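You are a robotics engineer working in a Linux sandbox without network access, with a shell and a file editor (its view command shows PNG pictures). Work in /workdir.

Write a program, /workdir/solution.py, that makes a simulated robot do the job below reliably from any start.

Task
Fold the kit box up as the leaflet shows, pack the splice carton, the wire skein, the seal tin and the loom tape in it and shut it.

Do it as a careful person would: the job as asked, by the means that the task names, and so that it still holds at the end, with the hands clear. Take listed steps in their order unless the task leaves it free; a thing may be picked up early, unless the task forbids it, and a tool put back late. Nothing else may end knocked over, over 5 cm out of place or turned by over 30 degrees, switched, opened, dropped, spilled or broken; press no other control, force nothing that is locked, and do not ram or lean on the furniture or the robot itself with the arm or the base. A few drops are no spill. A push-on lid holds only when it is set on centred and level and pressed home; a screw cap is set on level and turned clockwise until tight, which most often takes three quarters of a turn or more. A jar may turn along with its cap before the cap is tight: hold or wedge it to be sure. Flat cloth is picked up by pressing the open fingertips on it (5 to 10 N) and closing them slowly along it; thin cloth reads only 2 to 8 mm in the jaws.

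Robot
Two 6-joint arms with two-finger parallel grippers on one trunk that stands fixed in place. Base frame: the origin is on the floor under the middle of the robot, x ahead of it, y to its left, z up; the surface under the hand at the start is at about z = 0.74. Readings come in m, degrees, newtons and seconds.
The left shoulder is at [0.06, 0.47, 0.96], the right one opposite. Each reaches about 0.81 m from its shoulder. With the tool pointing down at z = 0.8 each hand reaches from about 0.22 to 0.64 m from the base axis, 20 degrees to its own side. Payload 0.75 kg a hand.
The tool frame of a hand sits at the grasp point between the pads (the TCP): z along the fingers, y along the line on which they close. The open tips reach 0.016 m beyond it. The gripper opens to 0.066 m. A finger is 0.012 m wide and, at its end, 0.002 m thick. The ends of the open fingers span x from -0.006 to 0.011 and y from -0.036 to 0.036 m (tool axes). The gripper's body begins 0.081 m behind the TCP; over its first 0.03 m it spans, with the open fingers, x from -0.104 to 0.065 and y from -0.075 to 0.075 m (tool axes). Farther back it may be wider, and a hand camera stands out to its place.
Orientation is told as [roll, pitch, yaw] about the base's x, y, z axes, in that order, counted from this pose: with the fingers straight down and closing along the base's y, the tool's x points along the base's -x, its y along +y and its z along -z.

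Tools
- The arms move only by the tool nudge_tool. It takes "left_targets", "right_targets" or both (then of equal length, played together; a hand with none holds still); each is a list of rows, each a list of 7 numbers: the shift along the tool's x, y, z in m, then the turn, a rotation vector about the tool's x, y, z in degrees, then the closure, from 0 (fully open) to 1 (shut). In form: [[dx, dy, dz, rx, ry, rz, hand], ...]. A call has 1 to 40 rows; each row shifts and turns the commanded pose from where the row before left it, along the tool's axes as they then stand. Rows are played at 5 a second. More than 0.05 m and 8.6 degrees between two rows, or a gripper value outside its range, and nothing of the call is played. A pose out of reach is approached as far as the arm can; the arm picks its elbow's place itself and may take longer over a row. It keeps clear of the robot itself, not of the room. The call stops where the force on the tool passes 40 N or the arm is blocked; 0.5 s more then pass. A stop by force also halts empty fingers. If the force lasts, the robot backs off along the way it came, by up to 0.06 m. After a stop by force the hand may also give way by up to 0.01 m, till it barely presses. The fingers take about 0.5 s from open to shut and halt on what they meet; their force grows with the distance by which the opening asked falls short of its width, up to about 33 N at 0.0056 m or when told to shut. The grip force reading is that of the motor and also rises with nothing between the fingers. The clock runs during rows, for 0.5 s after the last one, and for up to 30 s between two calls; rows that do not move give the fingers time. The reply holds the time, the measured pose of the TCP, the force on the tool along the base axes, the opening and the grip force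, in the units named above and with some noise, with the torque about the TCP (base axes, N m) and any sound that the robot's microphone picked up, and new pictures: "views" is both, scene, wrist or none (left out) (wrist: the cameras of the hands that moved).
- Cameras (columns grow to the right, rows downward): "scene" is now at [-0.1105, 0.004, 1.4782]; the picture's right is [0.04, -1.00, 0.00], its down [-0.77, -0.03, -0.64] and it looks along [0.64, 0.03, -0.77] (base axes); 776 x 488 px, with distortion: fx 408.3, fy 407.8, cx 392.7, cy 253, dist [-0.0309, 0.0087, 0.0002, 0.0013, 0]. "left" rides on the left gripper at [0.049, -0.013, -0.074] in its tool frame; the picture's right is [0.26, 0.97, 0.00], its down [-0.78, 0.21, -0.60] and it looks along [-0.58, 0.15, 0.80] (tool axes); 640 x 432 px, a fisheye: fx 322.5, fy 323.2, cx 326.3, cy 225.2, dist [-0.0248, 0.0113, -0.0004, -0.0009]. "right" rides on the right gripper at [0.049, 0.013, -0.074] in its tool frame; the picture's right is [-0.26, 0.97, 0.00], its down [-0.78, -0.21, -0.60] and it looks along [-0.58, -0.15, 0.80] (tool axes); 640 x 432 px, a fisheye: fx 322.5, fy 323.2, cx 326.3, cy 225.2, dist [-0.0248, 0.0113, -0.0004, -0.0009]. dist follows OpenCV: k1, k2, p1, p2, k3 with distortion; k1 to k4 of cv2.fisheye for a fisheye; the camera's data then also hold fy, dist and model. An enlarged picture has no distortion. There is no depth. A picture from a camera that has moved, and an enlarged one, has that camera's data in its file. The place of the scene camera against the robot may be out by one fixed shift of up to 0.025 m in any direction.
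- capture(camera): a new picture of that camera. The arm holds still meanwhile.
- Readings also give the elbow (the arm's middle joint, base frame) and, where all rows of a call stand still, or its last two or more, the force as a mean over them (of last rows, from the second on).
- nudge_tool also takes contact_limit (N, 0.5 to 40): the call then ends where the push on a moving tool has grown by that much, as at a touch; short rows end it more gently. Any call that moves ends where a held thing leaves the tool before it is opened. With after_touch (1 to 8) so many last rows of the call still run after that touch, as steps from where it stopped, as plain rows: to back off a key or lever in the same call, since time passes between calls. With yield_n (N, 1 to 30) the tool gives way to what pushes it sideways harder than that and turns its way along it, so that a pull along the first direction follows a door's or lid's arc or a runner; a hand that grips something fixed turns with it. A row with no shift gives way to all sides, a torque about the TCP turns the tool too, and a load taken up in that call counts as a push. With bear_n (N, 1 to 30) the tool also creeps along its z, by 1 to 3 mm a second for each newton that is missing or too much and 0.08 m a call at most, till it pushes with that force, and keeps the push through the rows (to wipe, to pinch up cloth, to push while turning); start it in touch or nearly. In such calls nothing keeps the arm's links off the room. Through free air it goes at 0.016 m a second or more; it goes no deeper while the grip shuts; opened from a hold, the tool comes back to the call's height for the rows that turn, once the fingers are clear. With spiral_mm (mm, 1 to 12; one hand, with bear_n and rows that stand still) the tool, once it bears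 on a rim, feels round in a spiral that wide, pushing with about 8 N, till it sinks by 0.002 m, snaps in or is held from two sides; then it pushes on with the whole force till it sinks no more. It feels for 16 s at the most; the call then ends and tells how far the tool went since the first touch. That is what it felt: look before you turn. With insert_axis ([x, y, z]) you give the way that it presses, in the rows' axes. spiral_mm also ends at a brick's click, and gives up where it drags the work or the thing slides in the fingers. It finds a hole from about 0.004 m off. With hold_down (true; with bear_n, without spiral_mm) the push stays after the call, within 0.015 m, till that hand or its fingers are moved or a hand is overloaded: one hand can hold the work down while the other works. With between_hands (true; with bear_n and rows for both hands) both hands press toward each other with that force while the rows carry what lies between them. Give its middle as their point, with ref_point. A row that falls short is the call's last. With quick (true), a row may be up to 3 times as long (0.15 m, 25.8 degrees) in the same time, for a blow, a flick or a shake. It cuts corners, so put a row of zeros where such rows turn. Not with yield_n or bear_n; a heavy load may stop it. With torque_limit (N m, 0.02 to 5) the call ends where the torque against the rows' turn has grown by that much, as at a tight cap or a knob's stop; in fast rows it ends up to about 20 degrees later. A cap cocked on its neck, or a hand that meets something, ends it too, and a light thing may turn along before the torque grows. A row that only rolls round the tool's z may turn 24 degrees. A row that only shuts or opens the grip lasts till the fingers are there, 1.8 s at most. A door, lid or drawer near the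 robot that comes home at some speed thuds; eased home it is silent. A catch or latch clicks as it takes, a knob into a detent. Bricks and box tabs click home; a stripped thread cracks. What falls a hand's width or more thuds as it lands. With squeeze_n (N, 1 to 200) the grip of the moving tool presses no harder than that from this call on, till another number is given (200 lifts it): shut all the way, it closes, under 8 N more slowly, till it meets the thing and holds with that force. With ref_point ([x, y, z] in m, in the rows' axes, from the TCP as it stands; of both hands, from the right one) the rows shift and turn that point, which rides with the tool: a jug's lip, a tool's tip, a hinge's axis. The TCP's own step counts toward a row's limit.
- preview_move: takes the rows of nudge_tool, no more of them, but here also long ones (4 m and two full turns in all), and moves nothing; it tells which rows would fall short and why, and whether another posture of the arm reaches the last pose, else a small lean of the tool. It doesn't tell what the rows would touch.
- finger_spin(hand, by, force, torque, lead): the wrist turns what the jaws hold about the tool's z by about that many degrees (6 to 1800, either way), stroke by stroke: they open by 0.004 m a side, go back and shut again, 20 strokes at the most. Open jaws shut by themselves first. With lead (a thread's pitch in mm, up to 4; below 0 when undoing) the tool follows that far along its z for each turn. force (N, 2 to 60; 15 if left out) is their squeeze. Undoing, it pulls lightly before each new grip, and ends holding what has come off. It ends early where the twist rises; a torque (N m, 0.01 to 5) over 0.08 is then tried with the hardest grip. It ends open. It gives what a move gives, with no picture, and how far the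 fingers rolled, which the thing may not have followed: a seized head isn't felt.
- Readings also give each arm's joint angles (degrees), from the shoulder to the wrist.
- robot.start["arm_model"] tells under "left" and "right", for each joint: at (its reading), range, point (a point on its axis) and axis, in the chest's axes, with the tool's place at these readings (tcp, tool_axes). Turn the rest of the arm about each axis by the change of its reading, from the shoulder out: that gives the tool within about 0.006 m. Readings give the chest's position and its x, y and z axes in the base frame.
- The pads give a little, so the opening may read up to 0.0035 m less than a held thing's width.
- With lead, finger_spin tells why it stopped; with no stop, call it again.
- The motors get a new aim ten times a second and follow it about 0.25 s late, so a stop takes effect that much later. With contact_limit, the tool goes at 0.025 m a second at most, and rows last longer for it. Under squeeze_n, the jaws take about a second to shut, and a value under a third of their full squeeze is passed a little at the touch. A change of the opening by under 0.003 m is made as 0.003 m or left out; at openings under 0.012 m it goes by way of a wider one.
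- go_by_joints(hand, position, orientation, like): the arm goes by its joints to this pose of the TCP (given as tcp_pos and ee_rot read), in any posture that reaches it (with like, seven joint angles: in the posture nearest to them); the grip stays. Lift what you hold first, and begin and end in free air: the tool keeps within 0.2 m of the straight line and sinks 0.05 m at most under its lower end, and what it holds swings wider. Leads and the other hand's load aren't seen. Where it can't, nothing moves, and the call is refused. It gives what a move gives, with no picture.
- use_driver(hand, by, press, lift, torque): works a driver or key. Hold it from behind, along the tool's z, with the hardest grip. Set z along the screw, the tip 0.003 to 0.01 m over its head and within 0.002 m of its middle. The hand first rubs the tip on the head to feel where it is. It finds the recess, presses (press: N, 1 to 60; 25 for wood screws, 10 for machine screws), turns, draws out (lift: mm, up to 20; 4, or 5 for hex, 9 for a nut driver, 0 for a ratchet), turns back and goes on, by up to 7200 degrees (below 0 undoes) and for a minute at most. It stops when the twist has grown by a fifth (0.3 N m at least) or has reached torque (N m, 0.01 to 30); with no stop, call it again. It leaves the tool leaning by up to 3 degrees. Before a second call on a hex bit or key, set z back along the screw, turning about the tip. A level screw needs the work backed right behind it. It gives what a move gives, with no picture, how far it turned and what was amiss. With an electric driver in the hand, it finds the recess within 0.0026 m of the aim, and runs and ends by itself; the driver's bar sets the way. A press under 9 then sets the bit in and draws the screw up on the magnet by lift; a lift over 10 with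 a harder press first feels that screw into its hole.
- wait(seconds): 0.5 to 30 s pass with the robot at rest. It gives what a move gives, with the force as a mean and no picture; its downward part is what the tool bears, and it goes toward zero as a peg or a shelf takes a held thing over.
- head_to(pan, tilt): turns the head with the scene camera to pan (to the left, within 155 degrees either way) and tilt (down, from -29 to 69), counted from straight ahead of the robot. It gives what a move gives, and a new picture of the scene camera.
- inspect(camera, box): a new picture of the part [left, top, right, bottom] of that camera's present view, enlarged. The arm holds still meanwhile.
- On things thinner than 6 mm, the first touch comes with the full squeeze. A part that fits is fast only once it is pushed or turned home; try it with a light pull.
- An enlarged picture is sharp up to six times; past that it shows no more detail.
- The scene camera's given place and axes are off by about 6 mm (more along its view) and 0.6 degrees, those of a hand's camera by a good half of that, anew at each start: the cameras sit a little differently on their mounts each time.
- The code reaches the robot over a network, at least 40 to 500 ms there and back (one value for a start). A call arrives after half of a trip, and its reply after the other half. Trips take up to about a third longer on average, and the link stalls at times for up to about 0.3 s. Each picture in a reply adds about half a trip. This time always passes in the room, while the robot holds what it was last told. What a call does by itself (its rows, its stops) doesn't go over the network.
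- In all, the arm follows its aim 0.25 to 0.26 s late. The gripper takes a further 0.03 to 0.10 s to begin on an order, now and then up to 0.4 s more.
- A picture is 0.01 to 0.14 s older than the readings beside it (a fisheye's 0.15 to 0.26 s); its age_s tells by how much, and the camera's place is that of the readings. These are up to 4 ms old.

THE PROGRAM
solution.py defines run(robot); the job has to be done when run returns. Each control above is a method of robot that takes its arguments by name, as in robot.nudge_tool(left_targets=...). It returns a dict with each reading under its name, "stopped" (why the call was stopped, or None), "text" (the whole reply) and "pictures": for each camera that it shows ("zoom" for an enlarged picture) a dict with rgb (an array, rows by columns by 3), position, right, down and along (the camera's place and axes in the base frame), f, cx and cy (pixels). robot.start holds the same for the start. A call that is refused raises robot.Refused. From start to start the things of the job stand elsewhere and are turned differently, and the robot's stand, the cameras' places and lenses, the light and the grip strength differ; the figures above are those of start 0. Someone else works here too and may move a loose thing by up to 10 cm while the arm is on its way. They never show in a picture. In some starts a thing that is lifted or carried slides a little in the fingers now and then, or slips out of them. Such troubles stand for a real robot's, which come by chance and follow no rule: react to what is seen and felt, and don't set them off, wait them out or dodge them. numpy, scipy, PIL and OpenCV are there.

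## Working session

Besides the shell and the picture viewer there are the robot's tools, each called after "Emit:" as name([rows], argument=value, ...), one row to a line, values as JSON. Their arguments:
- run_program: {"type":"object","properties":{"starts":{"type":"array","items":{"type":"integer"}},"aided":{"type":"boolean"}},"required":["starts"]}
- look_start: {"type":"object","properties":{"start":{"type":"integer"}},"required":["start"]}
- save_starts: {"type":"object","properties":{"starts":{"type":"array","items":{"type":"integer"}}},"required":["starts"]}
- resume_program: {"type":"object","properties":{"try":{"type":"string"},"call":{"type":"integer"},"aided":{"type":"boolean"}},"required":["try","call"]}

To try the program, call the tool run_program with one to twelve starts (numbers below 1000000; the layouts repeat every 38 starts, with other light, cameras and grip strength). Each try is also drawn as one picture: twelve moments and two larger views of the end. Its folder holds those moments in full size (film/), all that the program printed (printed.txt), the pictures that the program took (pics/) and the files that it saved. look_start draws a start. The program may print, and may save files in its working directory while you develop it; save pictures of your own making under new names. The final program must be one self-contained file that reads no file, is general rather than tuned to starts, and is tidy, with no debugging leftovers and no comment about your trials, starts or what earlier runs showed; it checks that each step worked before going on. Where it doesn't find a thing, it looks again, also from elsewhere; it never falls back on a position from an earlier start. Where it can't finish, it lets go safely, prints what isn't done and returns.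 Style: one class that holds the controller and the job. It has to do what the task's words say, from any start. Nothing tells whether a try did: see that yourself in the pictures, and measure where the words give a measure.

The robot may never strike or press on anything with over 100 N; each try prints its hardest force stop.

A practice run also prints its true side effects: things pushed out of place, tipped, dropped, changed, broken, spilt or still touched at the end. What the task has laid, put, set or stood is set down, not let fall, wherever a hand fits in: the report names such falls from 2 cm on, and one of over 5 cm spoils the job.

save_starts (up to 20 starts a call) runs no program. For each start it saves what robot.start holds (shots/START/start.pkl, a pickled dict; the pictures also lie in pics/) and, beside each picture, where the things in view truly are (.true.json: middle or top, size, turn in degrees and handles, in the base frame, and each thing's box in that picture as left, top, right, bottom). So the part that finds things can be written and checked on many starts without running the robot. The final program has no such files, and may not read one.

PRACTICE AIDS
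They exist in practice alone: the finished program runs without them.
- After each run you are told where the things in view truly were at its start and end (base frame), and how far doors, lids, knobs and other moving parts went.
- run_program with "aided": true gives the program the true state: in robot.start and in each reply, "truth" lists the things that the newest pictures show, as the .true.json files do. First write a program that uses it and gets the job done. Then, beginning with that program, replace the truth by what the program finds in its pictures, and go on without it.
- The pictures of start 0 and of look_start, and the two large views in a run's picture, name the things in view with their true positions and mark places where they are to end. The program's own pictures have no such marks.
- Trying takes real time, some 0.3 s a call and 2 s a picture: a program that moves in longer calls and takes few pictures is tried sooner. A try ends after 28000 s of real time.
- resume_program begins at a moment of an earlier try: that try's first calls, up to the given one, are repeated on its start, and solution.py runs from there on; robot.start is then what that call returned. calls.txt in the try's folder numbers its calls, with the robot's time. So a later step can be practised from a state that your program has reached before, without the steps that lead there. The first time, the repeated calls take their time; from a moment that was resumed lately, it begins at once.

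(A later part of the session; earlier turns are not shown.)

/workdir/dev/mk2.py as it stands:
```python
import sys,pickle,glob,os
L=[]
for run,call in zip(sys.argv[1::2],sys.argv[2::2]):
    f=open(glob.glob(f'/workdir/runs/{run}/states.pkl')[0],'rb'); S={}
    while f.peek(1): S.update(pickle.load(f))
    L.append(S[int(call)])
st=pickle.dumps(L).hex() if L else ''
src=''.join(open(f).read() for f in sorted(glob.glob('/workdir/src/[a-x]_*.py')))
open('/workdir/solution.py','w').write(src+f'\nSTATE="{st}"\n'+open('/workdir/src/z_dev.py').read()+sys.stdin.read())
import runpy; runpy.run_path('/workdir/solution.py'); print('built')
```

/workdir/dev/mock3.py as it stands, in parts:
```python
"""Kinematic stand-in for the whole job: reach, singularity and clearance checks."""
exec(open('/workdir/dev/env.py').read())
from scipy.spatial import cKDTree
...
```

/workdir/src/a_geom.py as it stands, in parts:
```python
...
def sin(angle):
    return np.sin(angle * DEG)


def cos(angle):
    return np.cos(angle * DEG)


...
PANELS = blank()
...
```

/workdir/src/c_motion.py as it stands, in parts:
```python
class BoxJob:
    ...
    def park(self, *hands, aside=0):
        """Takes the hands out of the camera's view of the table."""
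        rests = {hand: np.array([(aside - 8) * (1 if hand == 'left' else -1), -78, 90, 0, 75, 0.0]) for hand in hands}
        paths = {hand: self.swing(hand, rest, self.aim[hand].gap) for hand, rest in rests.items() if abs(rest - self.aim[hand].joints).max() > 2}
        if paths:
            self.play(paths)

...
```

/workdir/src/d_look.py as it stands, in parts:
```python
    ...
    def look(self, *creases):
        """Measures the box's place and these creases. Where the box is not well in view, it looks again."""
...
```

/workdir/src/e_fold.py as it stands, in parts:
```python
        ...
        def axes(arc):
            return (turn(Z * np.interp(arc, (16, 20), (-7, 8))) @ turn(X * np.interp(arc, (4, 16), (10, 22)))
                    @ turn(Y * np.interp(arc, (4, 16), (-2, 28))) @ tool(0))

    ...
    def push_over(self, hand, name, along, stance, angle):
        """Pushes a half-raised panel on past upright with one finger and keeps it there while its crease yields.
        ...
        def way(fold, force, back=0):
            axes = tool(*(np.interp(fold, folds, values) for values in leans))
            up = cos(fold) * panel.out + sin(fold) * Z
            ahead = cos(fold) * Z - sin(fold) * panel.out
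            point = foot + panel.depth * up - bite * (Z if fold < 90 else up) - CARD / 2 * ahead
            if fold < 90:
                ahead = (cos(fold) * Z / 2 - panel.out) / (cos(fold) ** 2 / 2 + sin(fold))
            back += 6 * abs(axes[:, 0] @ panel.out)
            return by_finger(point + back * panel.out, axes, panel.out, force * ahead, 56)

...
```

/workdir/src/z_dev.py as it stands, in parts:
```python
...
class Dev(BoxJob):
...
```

```bash
cd /workdir && awk '/STEP raising the near/{exit} 1' runs/112_start74/trace.txt | cut -c1-140 | sed -n 7,60p; echo; for d in 111_start73 105_start52 104_start38 111_start66; do echo $d; grep -A5 -m1 "DO push_over far" runs/$d/trace.txt | cut -c1-140; done
```

```text
154 LOOK 0.006 X=396(+6) Y=-49(-1) YA=0(-0) fS=16(-7) ffE=36(-9)
154 DO push_over far side
155   approac r 119,-73,88 e-3,-2,0 F-4,-3,0 g55.9 | X=390
155 trim right [-0.1 -0.8  1.4  0.2 -0.5 -0.6]
156   approac r 124,-71,8 e3,-1,0 F-4,-3,2 g55.9 | 
157   push_ov r 101,-68,23 e1,3,-1 F6,2,-3 g56.4 | fS=30
158   push_ov r 84,-81,29 e-5,6,-2 F3,2,-2 g55.9 | fS=23 Y=-48
159   push_ov r 72,-88,28 e-10,8,-5 F4,2,-2 g55.9 | ffE=44
160   push_ov r 58,-90,22 e-9,6,-6 F2,1,-2 g55.9 | 
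161   push_ov r 43,-92,12 e-7,1,-8 F2,2,0 g55.9 | 
162   push_ov r 33,-88,4 e-10,4,-8 F5,0,15 g55.9 | 
163   push_ov r 33,-88,5 e0,0,1 F7,-1,21 g55.6 | 
165   push_ov r 92,-98,32 e2,-1,-2 F-3,-2,1 g55.9 | ffE=36 fS=18
166   withdra r 93,-98,101 e3,-2,-3 F0,-1,-2 g55.9 | 
167   park r 19,-375,240 e-1,1,-2 F2,1,0 g55.9 | 
168 LOOK 0.005 X=395(+6) Y=-50(-1) YA=-0(-0) fS=12(-6) ffE=28(-8)
168 DO push_over far side
169   approac r 123,-72,85 e1,-1,-2 F-4,-2,0 g55.9 | X=389
170   approac r 123,-73,6 e1,-2,-1 F-3,-2,1 g55.9 | 
171   push_ov r 101,-68,23 e1,2,0 F8,3,-2 g56.4 | fS=30
172   push_ov r 83,-81,29 e-6,6,-2 F4,2,-2 g55.9 | fS=23
173   push_ov r 73,-88,29 e-9,9,-5 F4,3,0 g55.9 | 
174   push_ov r 57,-89,22 e-10,6,-7 F4,2,-2 g55.9 | 
175   push_ov r 43,-90,12 e-7,3,-8 F2,1,1 g55.9 | 
176   push_ov r 34,-88,4 e-9,2,-8 F4,-2,14 g55.6 | 
177   push_ov r 34,-87,4 e0,0,0 F7,0,20 g55.6 | 
179   push_ov r 92,-99,33 e2,-2,-1 F-3,-1,1 g55.9 | 
180   withdra r 92,-99,104 e2,-3,0 F-1,0,-2 g55.9 | 
181   park r 26,-375,242 e1,0,0 F3,0,0 g55.9 | 
182 LOOK 0.006 X=394(+6) Y=-50(-1) YA=-1(-0) fS=15(-8) ffE=23(-12)
182 DO push_over far side
183   approac r 123,-72,87 e1,-1,0 F-4,-2,0 g55.9 | 
184   approac r 124,-71,7 e3,-1,0 F-3,-3,1 g55.9 | 
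185   push_ov r 101,-66,23 e1,5,0 F7,3,-3 g56.4 | fS=30
186   push_ov r 95,-88,33 e6,-1,2 F6,2,-1 g56.9 | fS=54 X=386 YA=-1
187   push_ov r 89,-96,40 e7,0,7 F8,2,4 g56.4 | ffE=1 fS=81
188   push_ov r 72,-96,34 e5,0,5 F7,2,4 g56.4 | fS=103
189   push_ov r 63,-95,26 e13,-3,6 F7,1,8 g56.9 | ffE=5 fS=111
190   push_ov r 57,-97,17 e-7,-1,-9 F3,-4,9 g56.4 | ffE=-0 fS=135 Y=-50
191   push_ov r 56,-96,15 e0,1,-2 F7,0,14 g56.4 | ffE=-4 fS=137 fbE=-4
193   push_ov r 92,-99,33 e2,-2,-1 F-3,-3,0 g55.9 | ffE=-8 fS=80 fbE=-1
194   withdra r 93,-99,102 e3,-2,-2 F0,-1,-2 g55.9 | ffE=1
195   park r 32,-375,242 e1,0,0 F2,0,1 g55.9 | 
196 LOOK 0.005 X=391(+6) Y=-52(-2) YA=-2(-0) fS=85(+4) ffE=1(+0)
197   withdra l -12,31,99 e0,3,-4 F0,-1,-2 g0.0 | 

111_start73
72 DO push_over far side
73   approac r 122,-72,86 e0,-2,0 F-4,-2,1 g56.2 | 
74   approac r 123,-70,6 e1,0,0 F-3,-2,1 g56.2 | 
75   push_ov r 100,-68,23 e-1,3,0 F8,3,-3 g56.9 | fS=38
76   push_ov r 90,-86,33 e1,0,2 F7,3,-2 g57.2 | fS=64 X=390
77   push_ov r 84,-94,39 e2,2,6 F8,3,2 g56.5 | ffE=0 fS=92
105_start52
78 DO push_over far side
79   approac r 122,-72,84 e-1,-2,0 F-4,-3,0 g55.9 | 
80   approac r 122,-72,6 e0,-1,1 F-6,-2,4 g55.9 | 
81   push_ov r 99,-68,21 e-2,2,0 F6,3,-3 g56.2 | fS=35
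82   push_ov r 90,-85,32 e1,0,1 F8,4,-2 g57.0 | fS=62 X=394
83   push_ov r 84,-94,39 e1,2,5 F8,2,2 g56.2 | ffE=1 fS=92 YA=1
104_start38
90 DO push_over far side
91   approac r 121,-70,82 e-1,0,-3 F-3,-2,0 g56.1 | 
91 trim right [ 0.2  0.   0.5 -0.2 -0.7 -0.1]
92   approac r 120,-70,6 e-2,1,0 F-3,-1,0 g56.1 | 
93   push_ov r 98,-67,22 e-3,3,-1 F8,3,-2 g56.4 | fS=41
94   push_ov r 88,-85,31 e-1,1,-1 F7,3,-3 g56.7 | fS=69 X=394
111_start66
101 DO push_over far side
102   approac r 121,-72,85 e-1,-2,-1 F-4,-2,0 g55.9 | 
103   approac r 121,-71,5 e0,0,-2 F-3,-3,2 g55.9 | 
104   push_ov r 100,-70,20 e-1,1,-3 F8,3,-3 g56.3 | fS=39
105   push_ov r 90,-88,30 e1,-2,-1 F9,3,-2 g56.4 | fS=70 X=388
106   push_ov r 85,-96,35 e3,0,2 F9,3,1 g56.1 | ffE=-0 fS=97
```

```bash
cd /workdir; cat > dev/pushes.py <<'E'
import glob,re,sys,math
for r in sys.argv[1:]:
  for d in sorted(glob.glob(f'/workdir/runs/{r}_start*')):
    try: L=open(d+'/trace.txt').read().split('\n')
    except: continue
    out=[]
    for i,l in enumerate(L):
        if 'DO push_over' in l:
            k='fS' if 'far' in l else 'nS'; P=[x for x in L[i+1:i+8] if 'push_ov' in x][:3]; t=k
            for p in P:
                x,y,z=map(int,p.split()[3].split(',')); m=re.search(k+r'=(-?\d+)',p); F=p.split()[5][1:].split(',')[0]
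                if m:
                    a=int(m[1]); t+=f' {a}°'+(f' dx{abs(x)+28-(91.5+48.1*math.cos(math.radians(a))):+.0f}' if p is P[0] else '')+f' b{1.4+48.1*math.sin(math.radians(a))-z:.0f} F{F},'
            out.append(t)
    print(d.split('/')[-1][:3],d.split('start')[-1],' | '.join(out))
E
python3 dev/pushes.py 100 104 105 106 111 112
```

```text
100 15 fS 40° dx-1 b4 F8, 63° b8 F7, 86° b8 F8, | nS 45° dx+1 b10 F-4, 74° b15 F-3, 98° b13 F-6,
100 21 fS 37° dx-2 b9 F6, 65° b14 F8, 96° b12 F8, | nS 43° dx-1 b8 F-4, 79° b14 F-4, 98° b13 F-6,
100 29 fS 40° dx-2 b8 F8, 69° b13 F6, 91° b10 F7, | nS 44° dx-1 b10 F-3, 77° b14 F-5, 100° b14 F-6,
100 33 fS 41° dx-2 b10 F7, 74° b16 F7, 99° b14 F8, | nS 42° dx-1 b9 F-2, 76° b14 F-5, 98° b13 F-6,
100 49 fS 42° dx-1 b11 F6, 77° b15 F5, 99° b14 F8, | nS 42° dx-0 b9 F-4, 73° b13 F-4, 98° b13 F-5,
100 5 fS 44° dx-1 b10 F7, 75° b14 F7, 99° b12 F7, | nS 42° dx-0 b8 F-4, 70° b13 F-4, 100° b12 F-5,
104 38 fS 41° dx-2 b11 F8, 69° b15 F7, 100° b14 F7, | nS 40° dx-1 b8 F-3, 69° b13 F-6, 99° b14 F-6,
104 40 fS 40° dx-0 b9 F7, 70° b15 F9, 97° b12 F7, | nS 41° dx-1 b10 F-2, 74° b15 F-5, 99° b15 F-5,
104 42 fS 40° dx-0 b9 F9, 70° b14 F8, 92° b12 F7, | nS 43° dx-1 b9 F-2, 76° b14 F-3, 97° b13 F-6,
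104 44 fS 43° dx-1 b10 F9, 72° b13 F5, 96° b11 F8, | nS 43° dx+0 b9 F-4, 72° b14 F-6, 98° b14 F-6,
104 60 fS 41° dx-2 b8 F6, 69° b12 F6, 92° b10 F7, | nS 45° dx+3 b3 F-6, 77° b8 F-3, 100° b8 F-6,
104 63 fS 41° dx-3 b12 F7, 74° b18 F5, 101° b16 F8, | nS 40° dx-0 b11 F-6, 77° b16 F-4, 102° b15 F-6,
105 38 fS 44° dx-1 b11 F7, 77° b16 F7, 100° b14 F8, | nS 41° dx-1 b9 F-4, 74° b15 F-5, 100° b14 F-6,
105 39 fS 41° dx-1 b7 F8, 68° b11 F5, 91° b8 F7, | nS 43° dx-1 b10 F-3, 76° b15 F-3, 99° b14 F-6,
105 41 fS 42° dx-2 b11 F6, 72° b16 F8, 94° b13 F6, | nS 42° dx-0 b8 F-5, 76° b13 F-4, 98° b12 F-5,
105 47 fS 42° dx-1 b10 F8, 75° b15 F6, 99° b13 F7, | nS 43° dx-1 b9 F-4, 79° b15 F-6, 101° b14 F-6,
105 48 fS 40° dx-1 b6 F6, 64° b9 F9, 89° b10 F9, | nS 44° dx-0 b10 F-4, 78° b14 F-5, 100° b14 F-7,
105 50 fS 40° dx-2 b10 F7, 70° b16 F8, 102° b13 F8, | nS 42° dx+1 b9 F-6, 75° b14 F-5, 100° b14 F-5,
105 51 fS 43° dx-1 b10 F8, 76° b15 F8, 100° b13 F7, | nS 44° dx-1 b9 F-4, 76° b14 F-5, 99° b14 F-7,
105 52 fS 35° dx-4 b8 F6, 62° b12 F8, 92° b10 F8, | nS 43° dx+1 b9 F-5, 77° b13 F-4, 101° b13 F-6,
106 45 fS 39° dx-1 b6 F8, 60° b9 F7, 78° b7 F8, | nS 42° dx-1 b10 F-3, 76° b15 F-3, 99° b14 F-5,
106 54 fS 37° dx-2 b8 F8, 57° b9 F9, 83° b11 F8, | nS 41° dx+1 b7 F-4, 72° b12 F-5, 99° b12 F-6,
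106 56 fS 42° dx-2 b10 F7, 66° b12 F4, 89° b10 F8, | nS 44° dx+2 b-0 F-5, 75° b6 F-4, 100° b5 F-5, | nS 88° dx+25 b12 F-2, 107° b10 F-4, 119° b9 F-4,
106 57 fS 41° dx-1 b9 F6, 75° b15 F7, 100° b12 F9, | nS 44° dx-1 b10 F-4, 76° b14 F-5, 99° b14 F-6,
106 58 fS 39° dx-2 b10 F6, 69° b14 F8, 97° b12 F8, | nS 43° dx-1 b9 F-4, 77° b14 F-5, 100° b14 F-6,
106 62 fS 37° dx+0 b6 F8, 62° b11 F8, 93° b10 F8, | nS 44° dx-0 b9 F-4, 75° b13 F-5, 99° b13 F-6,
106 64 fS 38° dx-1 b10 F7, 68° b15 F9, 97° b13 F7, | nS 43° dx-2 b10 F-4, 77° b16 F-5, 99° b16 F-6,
106 65 fS 34° dx-1 b7 F6, 52° b8 F6, 77° b9 F9, | fS 82° dx+25 b19 F0, 97° b18 F7, 112° b17 F8, | nS 43° dx-1 b10 F-4, 77° b16 F-2, 100° b14 F-5,
111 66 fS 39° dx-1 b12 F8, 70° b17 F9, 97° b14 F9, | nS 43° dx-2 b10 F-4, 74° b16 F-4, 100° b15 F-6,
111 68 fS 38° dx-3 b8 F7, 71° b13 F5, 94° b11 F8, | nS 44° dx+2 b10 F-5, 79° b15 F-5, 103° b13 F-6,
111 69 fS 39° dx-2 b9 F7, 66° b12 F9, 96° b11 F7, | nS 43° dx-1 b10 F-2, 76° b14 F-3, 99° b14 F-6,
111 70 fS 41° dx-2 b11 F8, 70° b16 F7, 92° b13 F7, | nS 43° dx-1 b10 F-4, 77° b14 F-4, 100° b14 F-6,
111 72 fS 43° dx-1 b10 F7, 77° b15 F4, 101° b13 F8, | nS 41° dx-1 b8 F-5, 71° b13 F-3, 101° b13 F-5,
111 73 fS 38° dx-1 b8 F8, 64° b12 F7, 92° b10 F8, | nS 43° dx-1 b9 F-4, 76° b14 F-3, 100° b14 F-5,
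111 74 
111 75 fS 42° dx-1 b9 F8, 71° b14 F6, 94° b11 F8, | nS 44° dx-0 b10 F-4, 76° b14 F-4, 99° b14 F-6,
112 74 fS 30° dx-4 b2 F6, 23° b-9 F3, | fS 30° dx-4 b2 F8, 23° b-9 F4, | fS 30° dx-4 b2 F7, 54° b7 F6, 81° b9 F8, | nS 45° dx+2 b9 F-4, 80° b16 F-2, 104° b13 F-6,
```

```bash
cd /workdir && python3 - <<'E'
import sys; sys.path.insert(0,'/workdir/dev'); from ed import *
if 'np.interp(fold, (60, 88), (2.5, 0))' not in open('src/e_fold.py').read():
  sub('e',"back += 6 * abs(axes[:, 0] @ panel.out)\n","back += 6 * abs(axes[:, 0] @ panel.out) - np.interp(fold, (60, 88), (2.5, 0))\n")
E
cat > dev/exp.py <<'E'
def run(robot):
    j=Dev(robot); side='far side' if j.box['far side']<60 else 'near side'; s=PANELS[side].out[0]
    stance = [(55, -s * 90, -s * 6, 18 + 7 * s), (88, -s * 18, 0, 8), (120, -s * 18, 0, 8), (145, -s * 35, 0, 5)]
    j.push_over(j.front, side, -70 * Y, stance, 148); j.park(j.front); j.look(side)
E
for d in 104_start60 106_start56 106_start65; do grep "DO push_over" runs/$d/trace.txt; done
python3 dev/mk2.py 111_start74 119 < dev/exp.py
```

```text
81 DO push_over far side
179 DO push_over near side
84 DO push_over far side
134 DO push_over near side
148 DO push_over near side
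90 DO push_over far side
104 DO push_over far side
166 DO push_over near side
built
```

Emit:
resume_program(try="runs/111_start74", call=119, aided=true)

```text
start 74: the program ran to its end; ended at 287 s after 14 calls; force stops 0; side effects: rk box is still touched; picture: runs/113_start74/film.png
truly, at the start (base frame, m): kit box middle [0.382, -0.076, 0.741], turned -6.0 degrees; splice carton middle [0.529, -0.389, 0.75], turned -26.0 degrees; kit box inside top [0.382, -0.074, 0.743], turned -6.0 degrees; wire skein middle [0.522, 0.442, 0.749], turned 47.0 degrees; seal tin middle [0.653, -0.502, 0.749], turned -150.0 degrees; loom tape middle [0.381, -0.337, 0.749], turned 140.0 degrees; kit box inner wall middle [0.364, -0.25, 0.741], turned to 0.0 degrees (shut 90.0, open 0.0); kit box left back ear middle [0.279, 0.056, 0.741], turned to 0.0 degrees (shut 90.0, open 0.0); kit box wall top middle [0.367, -0.223, 0.741], turned to -0.0 degrees (shut 90.0, open 0.0); kit box front wall middle [0.37, -0.196, 0.741], turned to -0.0 degrees (shut 90.0, open 0.0); kit box left side middle [0.267, -0.064, 0.741], turned to 0.0 degrees (shut 90.0, open 0.0); kit box back wall middle [0.394, 0.045, 0.741], turned to -0.0 degrees (shut 90.0, open 0.0); kit box left lid wing middle [0.301, 0.173, 0.741], turned to 0.0 degrees (shut 90.0, open 0.0); kit box left front ear middle [0.255, -0.186, 0.741], turned to 0.0 degrees (shut 90.0, open 0.0); kit box right front ear middle [0.485, -0.209, 0.741], turned to -0.0 degrees (shut 90.0, open 0.0); kit box lid middle [0.406, 0.159, 0.741], turned to 0.0 degrees (shut 90.0, open 0.0)
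truly, at the end (base frame, m): kit box middle [0.385, -0.048, 0.741], turned -1.0 degrees; splice carton middle [0.528, -0.4, 0.75], turned -35.0 degrees; kit box inside top [0.385, -0.046, 0.743], turned -1.0 degrees; wire skein middle [0.609, 0.447, 0.749], turned 54.0 degrees; seal tin middle [0.653, -0.502, 0.749], turned -150.0 degrees; loom tape middle [0.386, -0.397, 0.749], turned 142.0 degrees; kit box back wall middle [0.388, 0.073, 0.742], turned to 0.0 degrees (shut 90.0, open 0.0); kit box left side middle [0.27, -0.046, 0.742], turned to 0.0 degrees (shut 90.0, open 0.0); kit box right side middle [0.481, -0.05, 0.765], turned to 79.8 degrees (shut 90.0, open 0.0); kit box left back ear middle [0.272, 0.075, 0.742], turned to 0.2 degrees (shut 90.0, open 0.0); kit box right back ear middle [0.484, 0.07, 0.765], turned to -1.0 degrees (shut 90.0, open 0.0); kit box front wall middle [0.383, -0.169, 0.742], turned to 0.0 degrees (shut 90.0, open 0.0); kit box wall top middle [0.382, -0.196, 0.742], turned to 0.1 degrees (shut 90.0, open 0.0); kit box left front ear middle [0.267, -0.168, 0.742], turned to 0.1 degrees (shut 90.0, open 0.0); kit box right front ear middle [0.477, -0.173, 0.765], turned to 1.6 degrees (shut 90.0, open 0.0); kit box lid middle [0.39, 0.188, 0.742], turned to -0.0 degrees (shut 90.0, open 0.0)
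truly, parts that move: kit box inner wall turns from 90 (shut) to 0 (open) degrees: 0 at the start, 0 to 0.5 on the way, 0.5 at the end; kit box left back ear turns from 90 (shut) to 0 (open) degrees: 0 at the start, 0 to 0.2 on the way, 0.2 at the end; kit box wall top turns from 90 (shut) to 0 (open) degrees: -0 at the start, -0.2 to 0.1 on the way, 0.1 at the end; kit box front wall turns from 90 (shut) to 0 (open) degrees: -0 at the start, -0.2 to -0 on the way, 0 at the end; kit box left side turns from 90 (shut) to 0 (open) degrees: 0 at the start, 0 to 0 on the way, 0 at the end; kit box back wall turns from 90 (shut) to 0 (open) degrees: -0 at the start, -0 to 0.1 on the way, 0 at the end; kit box left lid wing turns from 90 (shut) to 0 (open) degrees: 0 at the start, 0 to 0 on the way, 0 at the end; kit box left front ear turns from 90 (shut) to 0 (open) degrees: 0 at the start, 0 to 0.1 on the way, 0.1 at the end
```

```bash
cd /workdir && d=$(ls -dt runs/*_start74 | head -1); echo $d; cut -c1-140 $d/trace.txt
```

```text
runs/113_start74
119 DO push_over far side
120   approac r 120,-73,86 e2,-3,-1 F-4,-1,0 g55.9 | 
120 trim right [-0.3 -0.1  0.3  0.  -0.2 -0.4]
121   approac r 119,-69,8 e0,1,0 F-3,-1,0 g55.9 | 
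122   push_ov r 97,-67,24 e-1,3,0 F8,3,-2 g56.4 | fS=37
123   push_ov r 89,-87,33 e2,0,2 F6,1,-1 g56.7 | fS=58 X=386 YA=-1
124   push_ov r 85,-94,39 e4,2,6 F8,1,4 g56.2 | ffE=-1 fS=84 Y=-48
125   push_ov r 71,-94,33 e4,2,5 F7,1,3 g56.2 | fS=102
126   push_ov r 60,-93,27 e10,0,8 F6,2,7 g56.7 | ffE=4 fS=111
127   push_ov r 52,-94,19 e-8,-1,-8 F4,-3,8 g56.2 | ffE=-1 fS=135 fbE=-2
128   push_ov r 51,-94,18 e-1,0,-1 F11,3,4 g56.9 | ffE=-4 fbE=-4
130   push_ov r 89,-97,34 e-1,0,0 F-4,-3,0 g55.9 | ffE=-10 fS=81 fbE=-1
131   withdra r 90,-98,104 e0,-1,0 F0,0,-2 g55.9 | ffE=2
132   park r 19,-379,241 e-2,-1,-1 F3,0,0 g55.9 | 
133 LOOK 0.007 X=391(+6) Y=-50(-2) YA=-2(-0) fS=83(+3)
```

```bash
cd /workdir && python3 dev/final.py; cp solution.py dev/final_v1.py
```

```text
unused {'__init__', '_'}
1446 lines, longest 145
```

Emit:
run_program(starts=[101,112,117,121,125,131])

```text
start 101: the program ran to its end; ended at 827 s after 399 calls; force stops 0; side effects: none; picture: runs/114_start101/film.png
truly, at the start (base frame, m): kit box middle [0.434, -0.176, 0.741], turned -7.0 degrees; splice carton middle [0.633, -0.272, 0.75], turned 50.0 degrees; kit box inside top [0.434, -0.175, 0.743], turned -7.0 degrees; wire skein middle [0.552, 0.339, 0.749], turned -23.0 degrees; seal tin middle [0.588, -0.536, 0.749], turned -134.0 degrees; loom tape middle [0.555, -0.418, 0.749], turned 173.0 degrees; kit box left front ear middle [0.305, -0.284, 0.741], turned to -0.0 degrees (shut 90.0, open 0.0); kit box wall top middle [0.416, -0.323, 0.741], turned to -0.0 degrees (shut 90.0, open 0.0); kit box front wall middle [0.42, -0.296, 0.741], turned to -0.0 degrees (shut 90.0, open 0.0); kit box inner wall middle [0.413, -0.35, 0.741], turned to 0.0 degrees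 (shut 90.0, open 0.0); kit box left back ear middle [0.334, -0.043, 0.741], turned to 0.0 degrees (shut 90.0, open 0.0); kit box left side middle [0.319, -0.162, 0.741], turned to 0.0 degrees (shut 90.0, open 0.0); kit box left lid wing middle [0.358, 0.074, 0.741], turned to 0.0 degrees (shut 90.0, open 0.0); kit box right front ear middle [0.534, -0.312, 0.741], turned to -0.0 degrees (shut 90.0, open 0.0); kit box back wall middle [0.449, -0.056, 0.741], turned to -0.0 degrees (shut 90.0, open 0.0); kit box lid middle [0.463, 0.058, 0.741], turned to 0.0 degrees (shut 90.0, open 0.0)
truly, at the end (base frame, m): kit box middle [0.401, -0.027, 0.741], turned -1.0 degrees; kit box inside top [0.401, -0.025, 0.743], turned -1.0 degrees; wire skein middle [0.361, 0.004, 0.752], turned -92.0 degrees; kit box wall top middle [0.399, -0.12, 0.79], turned to 87.2 degrees (shut 90.0, open 0.0); kit box front wall middle [0.399, -0.124, 0.766], turned to 89.4 degrees (shut 90.0, open 0.0); kit box inner wall middle [0.399, -0.117, 0.766], turned to 92.0 degrees (shut 90.0, open 0.0); kit box lid flap middle [0.399, -0.112, 0.764], turned to 85.5 degrees (shut 90.0, open 0.0); kit box left front ear middle [0.337, -0.119, 0.766], turned to 89.6 degrees (shut 90.0, open 0.0); kit box back wall middle [0.403, 0.071, 0.766], turned to 87.5 degrees (shut 90.0, open 0.0); kit box left back ear middle [0.338, 0.068, 0.765], turned to 89.5 degrees (shut 90.0, open 0.0)
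truly, parts that move: kit box left front ear turns from 90 (shut) to 0 (open) degrees: -0 at the start, -49.3 to 157 on the way, 89.6 at the end; kit box wall top turns from 90 (shut) to 0 (open) degrees: -0 at the start, -0.1 to 97.1 on the way, 87.2 at the end; kit box front wall turns from 90 (shut) to 0 (open) degrees: -0 at the start, -0 to 91.7 on the way, 89.4 at the end; kit box inner wall turns from 90 (shut) to 0 (open) degrees: 0 at the start, 0 to 110.9 on the way, 92 at the end; kit box left back ear turns from 90 (shut) to 0 (open) degrees: 0 at the start, -49.4 to 162.7 on the way, 89.5 at the end; kit box left side turns from 90 (shut) to 0 (open) degrees: 0 at the start, 0 to 152 on the way, 89.9 at the end; kit box left lid wing turns from 90 (shut) to 0 (open) degrees: 0 at the start, 0 to 172 on the way, 96.8 at the end; kit box right front ear turns from 90 (shut) to 0 (open) degrees: -0 at the start, -24 to 153.3 on the way, 89.6 at the end
The box is folded, packed and shut.

start 112: the program ran to its end; ended at 860 s after 420 calls; force stops 0; side effects: none; picture: runs/114_start112/film.png
truly, at the start (base frame, m): kit box middle [0.382, -0.076, 0.741], turned -6.0 degrees; splice carton middle [0.529, -0.389, 0.75], turned -26.0 degrees; kit box inside top [0.382, -0.074, 0.743], turned -6.0 degrees; wire skein middle [0.522, 0.442, 0.749], turned 47.0 degrees; seal tin middle [0.653, -0.502, 0.749], turned -150.0 degrees; loom tape middle [0.381, -0.337, 0.749], turned 140.0 degrees; kit box inner wall middle [0.364, -0.25, 0.741], turned to 0.0 degrees (shut 90.0, open 0.0); kit box back wall middle [0.394, 0.045, 0.741], turned to -0.0 degrees (shut 90.0, open 0.0); kit box left back ear middle [0.279, 0.056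, 0.741], turned to 0.0 degrees (shut 90.0, open 0.0); kit box wall top middle [0.367, -0.223, 0.741], turned to -0.0 degrees (shut 90.0, open 0.0); kit box right front ear middle [0.485, -0.209, 0.741], turned to -0.0 degrees (shut 90.0, open 0.0); kit box left side middle [0.267, -0.064, 0.741], turned to 0.0 degrees (shut 90.0, open 0.0); kit box front wall middle [0.37, -0.196, 0.741], turned to -0.0 degrees (shut 90.0, open 0.0); kit box lid middle [0.406, 0.159, 0.741], turned to 0.0 degrees (shut 90.0, open 0.0); kit box right back ear middle [0.509, 0.032, 0.741], turned to 0.0 degrees (shut 90.0, open 0.0); kit box left lid wing middle [0.301, 0.173, 0.741], turned to 0.0 degrees (shut 90.0, open 0.0)
truly, at the end (base frame, m): kit box middle [0.408, -0.023, 0.741], turned 1.0 degrees; kit box inside top [0.408, -0.021, 0.743], turned 1.0 degrees; wire skein middle [0.361, 0.007, 0.752], turned -90.0 degrees; kit box wall top middle [0.41, -0.116, 0.79], turned to 88.6 degrees (shut 90.0, open 0.0); kit box front wall middle [0.41, -0.12, 0.766], turned to 89.4 degrees (shut 90.0, open 0.0); kit box inner wall middle [0.409, -0.112, 0.766], turned to 90.6 degrees (shut 90.0, open 0.0); kit box left front ear middle [0.347, -0.117, 0.766], turned to 89.6 degrees (shut 90.0, open 0.0); kit box lid flap middle [0.409, -0.108, 0.763], turned to 85.3 degrees (shut 90.0, open 0.0); kit box back wall middle [0.407, 0.075, 0.766], turned to 87.6 degrees (shut 90.0, open 0.0); kit box left back ear middle [0.342, 0.07, 0.766], turned to 89.6 degrees (shut 90.0, open 0.0)
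truly, parts that move: kit box inner wall turns from 90 (shut) to 0 (open) degrees: 0 at the start, 0 to 107.9 on the way, 90.6 at the end; kit box back wall turns from 90 (shut) to 0 (open) degrees: -0 at the start, -0 to 90.6 on the way, 87.6 at the end; kit box left back ear turns from 90 (shut) to 0 (open) degrees: 0 at the start, -15.6 to 160.7 on the way, 89.6 at the end; kit box wall top turns from 90 (shut) to 0 (open) degrees: -0 at the start, -0.1 to 96.3 on the way, 88.6 at the end; kit box right front ear turns from 90 (shut) to 0 (open) degrees: -0 at the start, -20.5 to 156.9 on the way, 89.6 at the end; kit box left side turns from 90 (shut) to 0 (open) degrees: 0 at the start, 0 to 141.8 on the way, 89.1 at the end; kit box front wall turns from 90 (shut) to 0 (open) degrees: -0 at the start, -0 to 91.9 on the way, 89.4 at the end; kit box lid turns from 90 (shut) to 0 (open) degrees: 0 at the start, -2.9 to 94.5 on the way, 94.5 at the end
The box is folded, packed and shut.

start 117: the program ran to its end; ended at 903 s after 424 calls; force stops 0; side effects: none; picture: runs/114_start117/film.png
truly, at the start (base frame, m): kit box middle [0.385, -0.066, 0.741], turned 2.0 degrees; splice carton middle [0.488, -0.397, 0.75], turned -96.0 degrees; kit box inside top [0.385, -0.065, 0.743], turned 2.0 degrees; wire skein middle [0.47, 0.417, 0.749], turned 0.0 degrees; seal tin middle [0.518, -0.3, 0.749], turned -93.0 degrees; loom tape middle [0.258, -0.342, 0.749], turned 41.0 degrees; kit box back wall middle [0.38, 0.054, 0.741], turned to -0.0 degrees (shut 90.0, open 0.0); kit box left back ear middle [0.265, 0.049, 0.741], turned to 0.0 degrees (shut 90.0, open 0.0); kit box lid middle [0.375, 0.17, 0.741], turned to 0.0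 degrees (shut 90.0, open 0.0); kit box left lid wing middle [0.269, 0.169, 0.741], turned to 0.0 degrees (shut 90.0, open 0.0); kit box right back ear middle [0.495, 0.058, 0.741], turned to 0.0 degrees (shut 90.0, open 0.0); kit box left side middle [0.269, -0.071, 0.741], turned to 0.0 degrees (shut 90.0, open 0.0); kit box right lid wing middle [0.481, 0.177, 0.741], turned to 0.0 degrees (shut 90.0, open 0.0); kit box inner wall middle [0.392, -0.241, 0.741], turned to 0.0 degrees (shut 90.0, open 0.0); kit box right side middle [0.5, -0.062, 0.741], turned to 0.0 degrees (shut 90.0, open 0.0); kit box wall top middle [0.391, -0.214, 0.741], turned to -0.0 degrees (shut 90.0, open 0.0)
truly, at the end (base frame, m): kit box middle [0.409, -0.028, 0.741], turned -1.0 degrees; kit box inside top [0.409, -0.026, 0.743], turned -1.0 degrees; wire skein middle [0.365, 0.003, 0.752], turned -90.0 degrees; kit box wall top middle [0.408, -0.121, 0.79], turned to 88.9 degrees (shut 90.0, open 0.0); kit box front wall middle [0.408, -0.124, 0.766], turned to 89.4 degrees (shut 90.0, open 0.0); kit box inner wall middle [0.408, -0.117, 0.766], turned to 90.3 degrees (shut 90.0, open 0.0); kit box left front ear middle [0.346, -0.12, 0.766], turned to 89.6 degrees (shut 90.0, open 0.0); kit box lid flap middle [0.408, -0.113, 0.763], turned to 86.7 degrees (shut 90.0, open 0.0); kit box back wall middle [0.41, 0.069, 0.766], turned to 88.8 degrees (shut 90.0, open 0.0); kit box left back ear middle [0.346, 0.066, 0.766], turned to 91.2 degrees (shut 90.0, open 0.0); kit box lid middle [0.409, -0.022, 0.786], turned to 93.2 degrees (shut 90.0, open 0.0)
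truly, parts that move: kit box back wall turns from 90 (shut) to 0 (open) degrees: -0 at the start, -0 to 90.6 on the way, 88.8 at the end; kit box left back ear turns from 90 (shut) to 0 (open) degrees: 0 at the start, -22.9 to 161.5 on the way, 91.2 at the end; kit box lid turns from 90 (shut) to 0 (open) degrees: 0 at the start, -3.4 to 93.2 on the way, 93.2 at the end; kit box left lid wing turns from 90 (shut) to 0 (open) degrees: 0 at the start, 0 to 170.3 on the way, 95.7 at the end; kit box right back ear turns from 90 (shut) to 0 (open) degrees: 0 at the start, -22.9 to 155.4 on the way, 91.2 at the end; kit box left side turns from 90 (shut) to 0 (open) degrees: 0 at the start, 0 to 144.3 on the way, 89.2 at the end; kit box right lid wing turns from 90 (shut) to 0 (open) degrees: 0 at the start, -1.4 to 171.3 on the way, 96.1 at the end; kit box inner wall turns from 90 (shut) to 0 (open) degrees: 0 at the start, 0 to 108.2 on the way, 90.3 at the end
The box is folded, packed and shut.

start 121: the program ran to its end; ended at 892 s after 401 calls; force stops 0; side effects: none; picture: runs/114_start121/film.png
truly, at the start (base frame, m): kit box middle [0.482, 0.149, 0.741], turned 167.0 degrees; splice carton middle [0.591, -0.21, 0.75], turned -167.0 degrees; kit box inside top [0.481, 0.147, 0.743], turned 167.0 degrees; wire skein middle [0.396, 0.413, 0.749], turned 136.0 degrees; seal tin middle [0.525, -0.34, 0.749], turned 68.0 degrees; loom tape middle [0.363, -0.283, 0.749], turned 13.0 degrees; kit box right side middle [0.369, 0.176, 0.741], turned to 0.0 degrees (shut 90.0, open 0.0); kit box right back ear middle [0.341, 0.059, 0.741], turned to 0.0 degrees (shut 90.0, open 0.0); kit box back wall middle [0.453, 0.032,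 0.741], turned to 0.0 degrees (shut 90.0, open 0.0); kit box right front ear middle [0.398, 0.295, 0.741], turned to -0.0 degrees (shut 90.0, open 0.0); kit box front wall middle [0.51, 0.267, 0.741], turned to -0.0 degrees (shut 90.0, open 0.0); kit box wall top middle [0.516, 0.293, 0.741], turned to 0.0 degrees (shut 90.0, open 0.0); kit box left side middle [0.594, 0.122, 0.741], turned to 0.0 degrees (shut 90.0, open 0.0); kit box right lid wing middle [0.323, -0.059, 0.741], turned to 0.0 degrees (shut 90.0, open 0.0); kit box left back ear middle [0.566, 0.005, 0.741], turned to 0.0 degrees (shut 90.0, open 0.0); kit box inner wall middle [0.522, 0.319, 0.741], turned to 0.0 degrees (shut 90.0, open 0.0)
truly, at the end (base frame, m): kit box middle [0.408, 0.022, 0.741], turned 180.0 degrees; kit box inside top [0.408, 0.02, 0.743], turned 180.0 degrees; wire skein middle [0.364, 0.047, 0.752], turned 90.0 degrees; kit box wall top middle [0.408, 0.116, 0.79], turned to 87.7 degrees (shut 90.0, open 0.0); kit box front wall middle [0.408, 0.119, 0.766], turned to 89.4 degrees (shut 90.0, open 0.0); kit box inner wall middle [0.408, 0.112, 0.766], turned to 91.4 degrees (shut 90.0, open 0.0); kit box lid flap middle [0.408, 0.108, 0.764], turned to 86.3 degrees (shut 90.0, open 0.0); kit box right front ear middle [0.346, 0.116, 0.766], turned to 89.6 degrees (shut 90.0, open 0.0); kit box back wall middle [0.408, -0.075, 0.766], turned to 88.2 degrees (shut 90.0, open 0.0); kit box right back ear middle [0.344, -0.071, 0.766], turned to 90.1 degrees (shut 90.0, open 0.0)
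truly, parts that move: kit box right side turns from 90 (shut) to 0 (open) degrees: 0 at the start, 0 to 140.1 on the way, 89.2 at the end; kit box right back ear turns from 90 (shut) to 0 (open) degrees: 0 at the start, -12.3 to 161.3 on the way, 90.1 at the end; kit box back wall turns from 90 (shut) to 0 (open) degrees: 0 at the start, -0.4 to 90.6 on the way, 88.2 at the end; kit box right front ear turns from 90 (shut) to 0 (open) degrees: -0 at the start, -14.4 to 156.4 on the way, 89.6 at the end; kit box front wall turns from 90 (shut) to 0 (open) degrees: -0 at the start, -0 to 93.4 on the way, 89.4 at the end; kit box wall top turns from 90 (shut) to 0 (open) degrees: 0 at the start, 0 to 92.5 on the way, 87.7 at the end; kit box left side turns from 90 (shut) to 0 (open) degrees: 0 at the start, 0 to 145 on the way, 89.5 at the end; kit box right lid wing turns from 90 (shut) to 0 (open) degrees: 0 at the start, 0 to 172 on the way, 96.9 at the end
The box is folded, packed and shut.

start 125: the program ran to its end; ended at 911 s after 407 calls; force stops 0; side effects: none; picture: runs/114_start125/film.png
truly, at the start (base frame, m): kit box middle [0.353, 0.059, 0.741], turned 141.0 degrees; splice carton middle [0.281, -0.325, 0.75], turned 16.0 degrees; kit box inside top [0.351, 0.058, 0.743], turned 141.0 degrees; wire skein middle [0.298, 0.376, 0.749], turned -99.0 degrees; seal tin middle [0.47, -0.368, 0.749], turned -162.0 degrees; loom tape middle [0.535, -0.233, 0.749], turned -14.0 degrees; kit box right side middle [0.263, 0.133, 0.741], turned to 0.0 degrees (shut 90.0, open 0.0); kit box front wall middle [0.429, 0.153, 0.741], turned to -0.0 degrees (shut 90.0, open 0.0); kit box left side middle [0.442, -0.014, 0.741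], turned to 0.0 degrees (shut 90.0, open 0.0); kit box back wall middle [0.276, -0.034, 0.741], turned to -0.0 degrees (shut 90.0, open 0.0); kit box wall top middle [0.447, 0.174, 0.741], turned to 0.0 degrees (shut 90.0, open 0.0); kit box right front ear middle [0.341, 0.227, 0.741], turned to -0.0 degrees (shut 90.0, open 0.0); kit box right back ear middle [0.187, 0.04, 0.741], turned to 0.0 degrees (shut 90.0, open 0.0); kit box inner wall middle [0.464, 0.195, 0.741], turned to 0.0 degrees (shut 90.0, open 0.0); kit box left front ear middle [0.52, 0.081, 0.741], turned to -0.0 degrees (shut 90.0, open 0.0); kit box left back ear middle [0.366, -0.107, 0.741], turned to 0.0 degrees (shut 90.0, open 0.0)
truly, at the end (base frame, m): kit box middle [0.407, 0.023, 0.741], turned -180.0 degrees; kit box inside top [0.407, 0.022, 0.743], turned -180.0 degrees; wire skein middle [0.363, 0.053, 0.752], turned -90.0 degrees; kit box wall top middle [0.407, 0.117, 0.79], turned to 87.9 degrees (shut 90.0, open 0.0); kit box front wall middle [0.407, 0.12, 0.766], turned to 89.4 degrees (shut 90.0, open 0.0); kit box inner wall middle [0.407, 0.113, 0.766], turned to 91.2 degrees (shut 90.0, open 0.0); kit box lid flap middle [0.407, 0.109, 0.765], turned to 85.6 degrees (shut 90.0, open 0.0); kit box right front ear middle [0.344, 0.116, 0.766], turned to 89.6 degrees (shut 90.0, open 0.0); kit box back wall middle [0.408, -0.074, 0.766], turned to 87.5 degrees (shut 90.0, open 0.0); kit box right back ear middle [0.343, -0.071, 0.766], turned to 89.5 degrees (shut 90.0, open 0.0)
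truly, parts that move: kit box right side turns from 90 (shut) to 0 (open) degrees: 0 at the start, 0 to 147.1 on the way, 89.2 at the end; kit box front wall turns from 90 (shut) to 0 (open) degrees: -0 at the start, -0 to 90.9 on the way, 89.4 at the end; kit box left side turns from 90 (shut) to 0 (open) degrees: 0 at the start, 0 to 149.3 on the way, 89.5 at the end; kit box back wall turns from 90 (shut) to 0 (open) degrees: -0 at the start, -0 to 90.6 on the way, 87.5 at the end; kit box wall top turns from 90 (shut) to 0 (open) degrees: 0 at the start, -0.1 to 96.2 on the way, 87.9 at the end; kit box right front ear turns from 90 (shut) to 0 (open) degrees: -0 at the start, -30.5 to 155.2 on the way, 89.6 at the end; kit box right back ear turns from 90 (shut) to 0 (open) degrees: 0 at the start, -29.6 to 163.1 on the way, 89.5 at the end; kit box inner wall turns from 90 (shut) to 0 (open) degrees: 0 at the start, 0 to 110.7 on the way, 91.2 at the end
The box is folded, packed and shut.

start 131: the program ran to its end; ended at 895 s after 427 calls; force stops 0; side effects: none; picture: runs/114_start131/film.png
truly, at the start (base frame, m): kit box middle [0.467, -0.06, 0.741], turned 7.0 degrees; splice carton middle [0.677, -0.188, 0.75], turned 143.0 degrees; kit box inside top [0.467, -0.058, 0.743], turned 7.0 degrees; wire skein middle [0.576, 0.318, 0.749], turned 138.0 degrees; seal tin middle [0.495, -0.375, 0.749], turned -110.0 degrees; loom tape middle [0.362, -0.32, 0.749], turned 147.0 degrees; kit box left front ear middle [0.367, -0.196, 0.741], turned to -0.0 degrees (shut 90.0, open 0.0); kit box wall top middle [0.485, -0.207, 0.741], turned to -0.0 degrees (shut 90.0, open 0.0); kit box front wall middle [0.482, -0.18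, 0.741], turned to -0.0 degrees (shut 90.0, open 0.0); kit box inner wall middle [0.488, -0.234, 0.741], turned to 0.0 degrees (shut 90.0, open 0.0); kit box left side middle [0.352, -0.074, 0.741], turned to 0.0 degrees (shut 90.0, open 0.0); kit box left back ear middle [0.338, 0.045, 0.741], turned to 0.0 degrees (shut 90.0, open 0.0); kit box left lid wing middle [0.333, 0.165, 0.741], turned to 0.0 degrees (shut 90.0, open 0.0); kit box back wall middle [0.452, 0.06, 0.741], turned to -0.0 degrees (shut 90.0, open 0.0); kit box right front ear middle [0.597, -0.167, 0.741], turned to -0.0 degrees (shut 90.0, open 0.0); kit box lid middle [0.438, 0.174, 0.741], turned to 0.0 degrees (shut 90.0, open 0.0)
truly, at the end (base frame, m): kit box middle [0.407, -0.025, 0.741], turned 1.0 degrees; kit box inside top [0.407, -0.024, 0.743], turned 1.0 degrees; wire skein middle [0.361, 0.006, 0.752], turned 92.0 degrees; kit box wall top middle [0.408, -0.119, 0.79], turned to 86.5 degrees (shut 90.0, open 0.0); kit box front wall middle [0.408, -0.122, 0.766], turned to 89.4 degrees (shut 90.0, open 0.0); kit box inner wall middle [0.408, -0.115, 0.766], turned to 92.7 degrees (shut 90.0, open 0.0); kit box left front ear middle [0.345, -0.119, 0.766], turned to 89.6 degrees (shut 90.0, open 0.0); kit box lid flap middle [0.408, -0.11, 0.764], turned to 85.5 degrees (shut 90.0, open 0.0); kit box back wall middle [0.405, 0.072, 0.766], turned to 87.5 degrees (shut 90.0, open 0.0); kit box left back ear middle [0.341, 0.067, 0.766], turned to 89.5 degrees (shut 90.0, open 0.0)
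truly, parts that move: kit box left front ear turns from 90 (shut) to 0 (open) degrees: -0 at the start, -30 to 156.1 on the way, 89.6 at the end; kit box wall top turns from 90 (shut) to 0 (open) degrees: -0 at the start, -0 to 92.8 on the way, 86.5 at the end; kit box front wall turns from 90 (shut) to 0 (open) degrees: -0 at the start, -0 to 92.4 on the way, 89.4 at the end; kit box inner wall turns from 90 (shut) to 0 (open) degrees: 0 at the start, 0 to 111.1 on the way, 92.7 at the end; kit box left side turns from 90 (shut) to 0 (open) degrees: 0 at the start, 0 to 147 on the way, 89.2 at the end; kit box left back ear turns from 90 (shut) to 0 (open) degrees: 0 at the start, -29 to 161.6 on the way, 89.5 at the end; kit box left lid wing turns from 90 (shut) to 0 (open) degrees: 0 at the start, 0 to 172 on the way, 97 at the end; kit box back wall turns from 90 (shut) to 0 (open) degrees: -0 at the start, -0 to 90.6 on the way, 87.5 at the end
The box is folded, packed and shut.
```

```bash
cd /workdir; ls runs/114_start101/pics | tail -8; cat > dev/ends.py <<'E'
import glob,sys,cv2,numpy as np
T=[]
for r in sys.argv[1:]:
  for d in sorted(glob.glob(f'/workdir/runs/{r}_start*')):
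    P=sorted(glob.glob(d+'/pics/*.png')+glob.glob(d+'/pics/*.jpg'))[-2:]
    t=np.hstack([cv2.resize(cv2.imread(p),w,interpolation=cv2.INTER_AREA) for p,w in zip(P,((300,200),(200,200)))])
    cv2.putText(t,d.split('start')[-1],(4,20),0,.7,(255,255,255),2); T.append(t)
while len(T)%3: T.append(T[0]*0)
cv2.imwrite('/workdir/dev/m.png',np.vstack([np.hstack(T[i:i+3]) for i in range(0,len(T),3)]))
E
python3 dev/ends.py 114
```

```text
420_zoom.json
420_zoom.png
421_zoom.json
421_zoom.png
429_zoom.json
429_zoom.png
451_zoom.json
451_zoom.png
```

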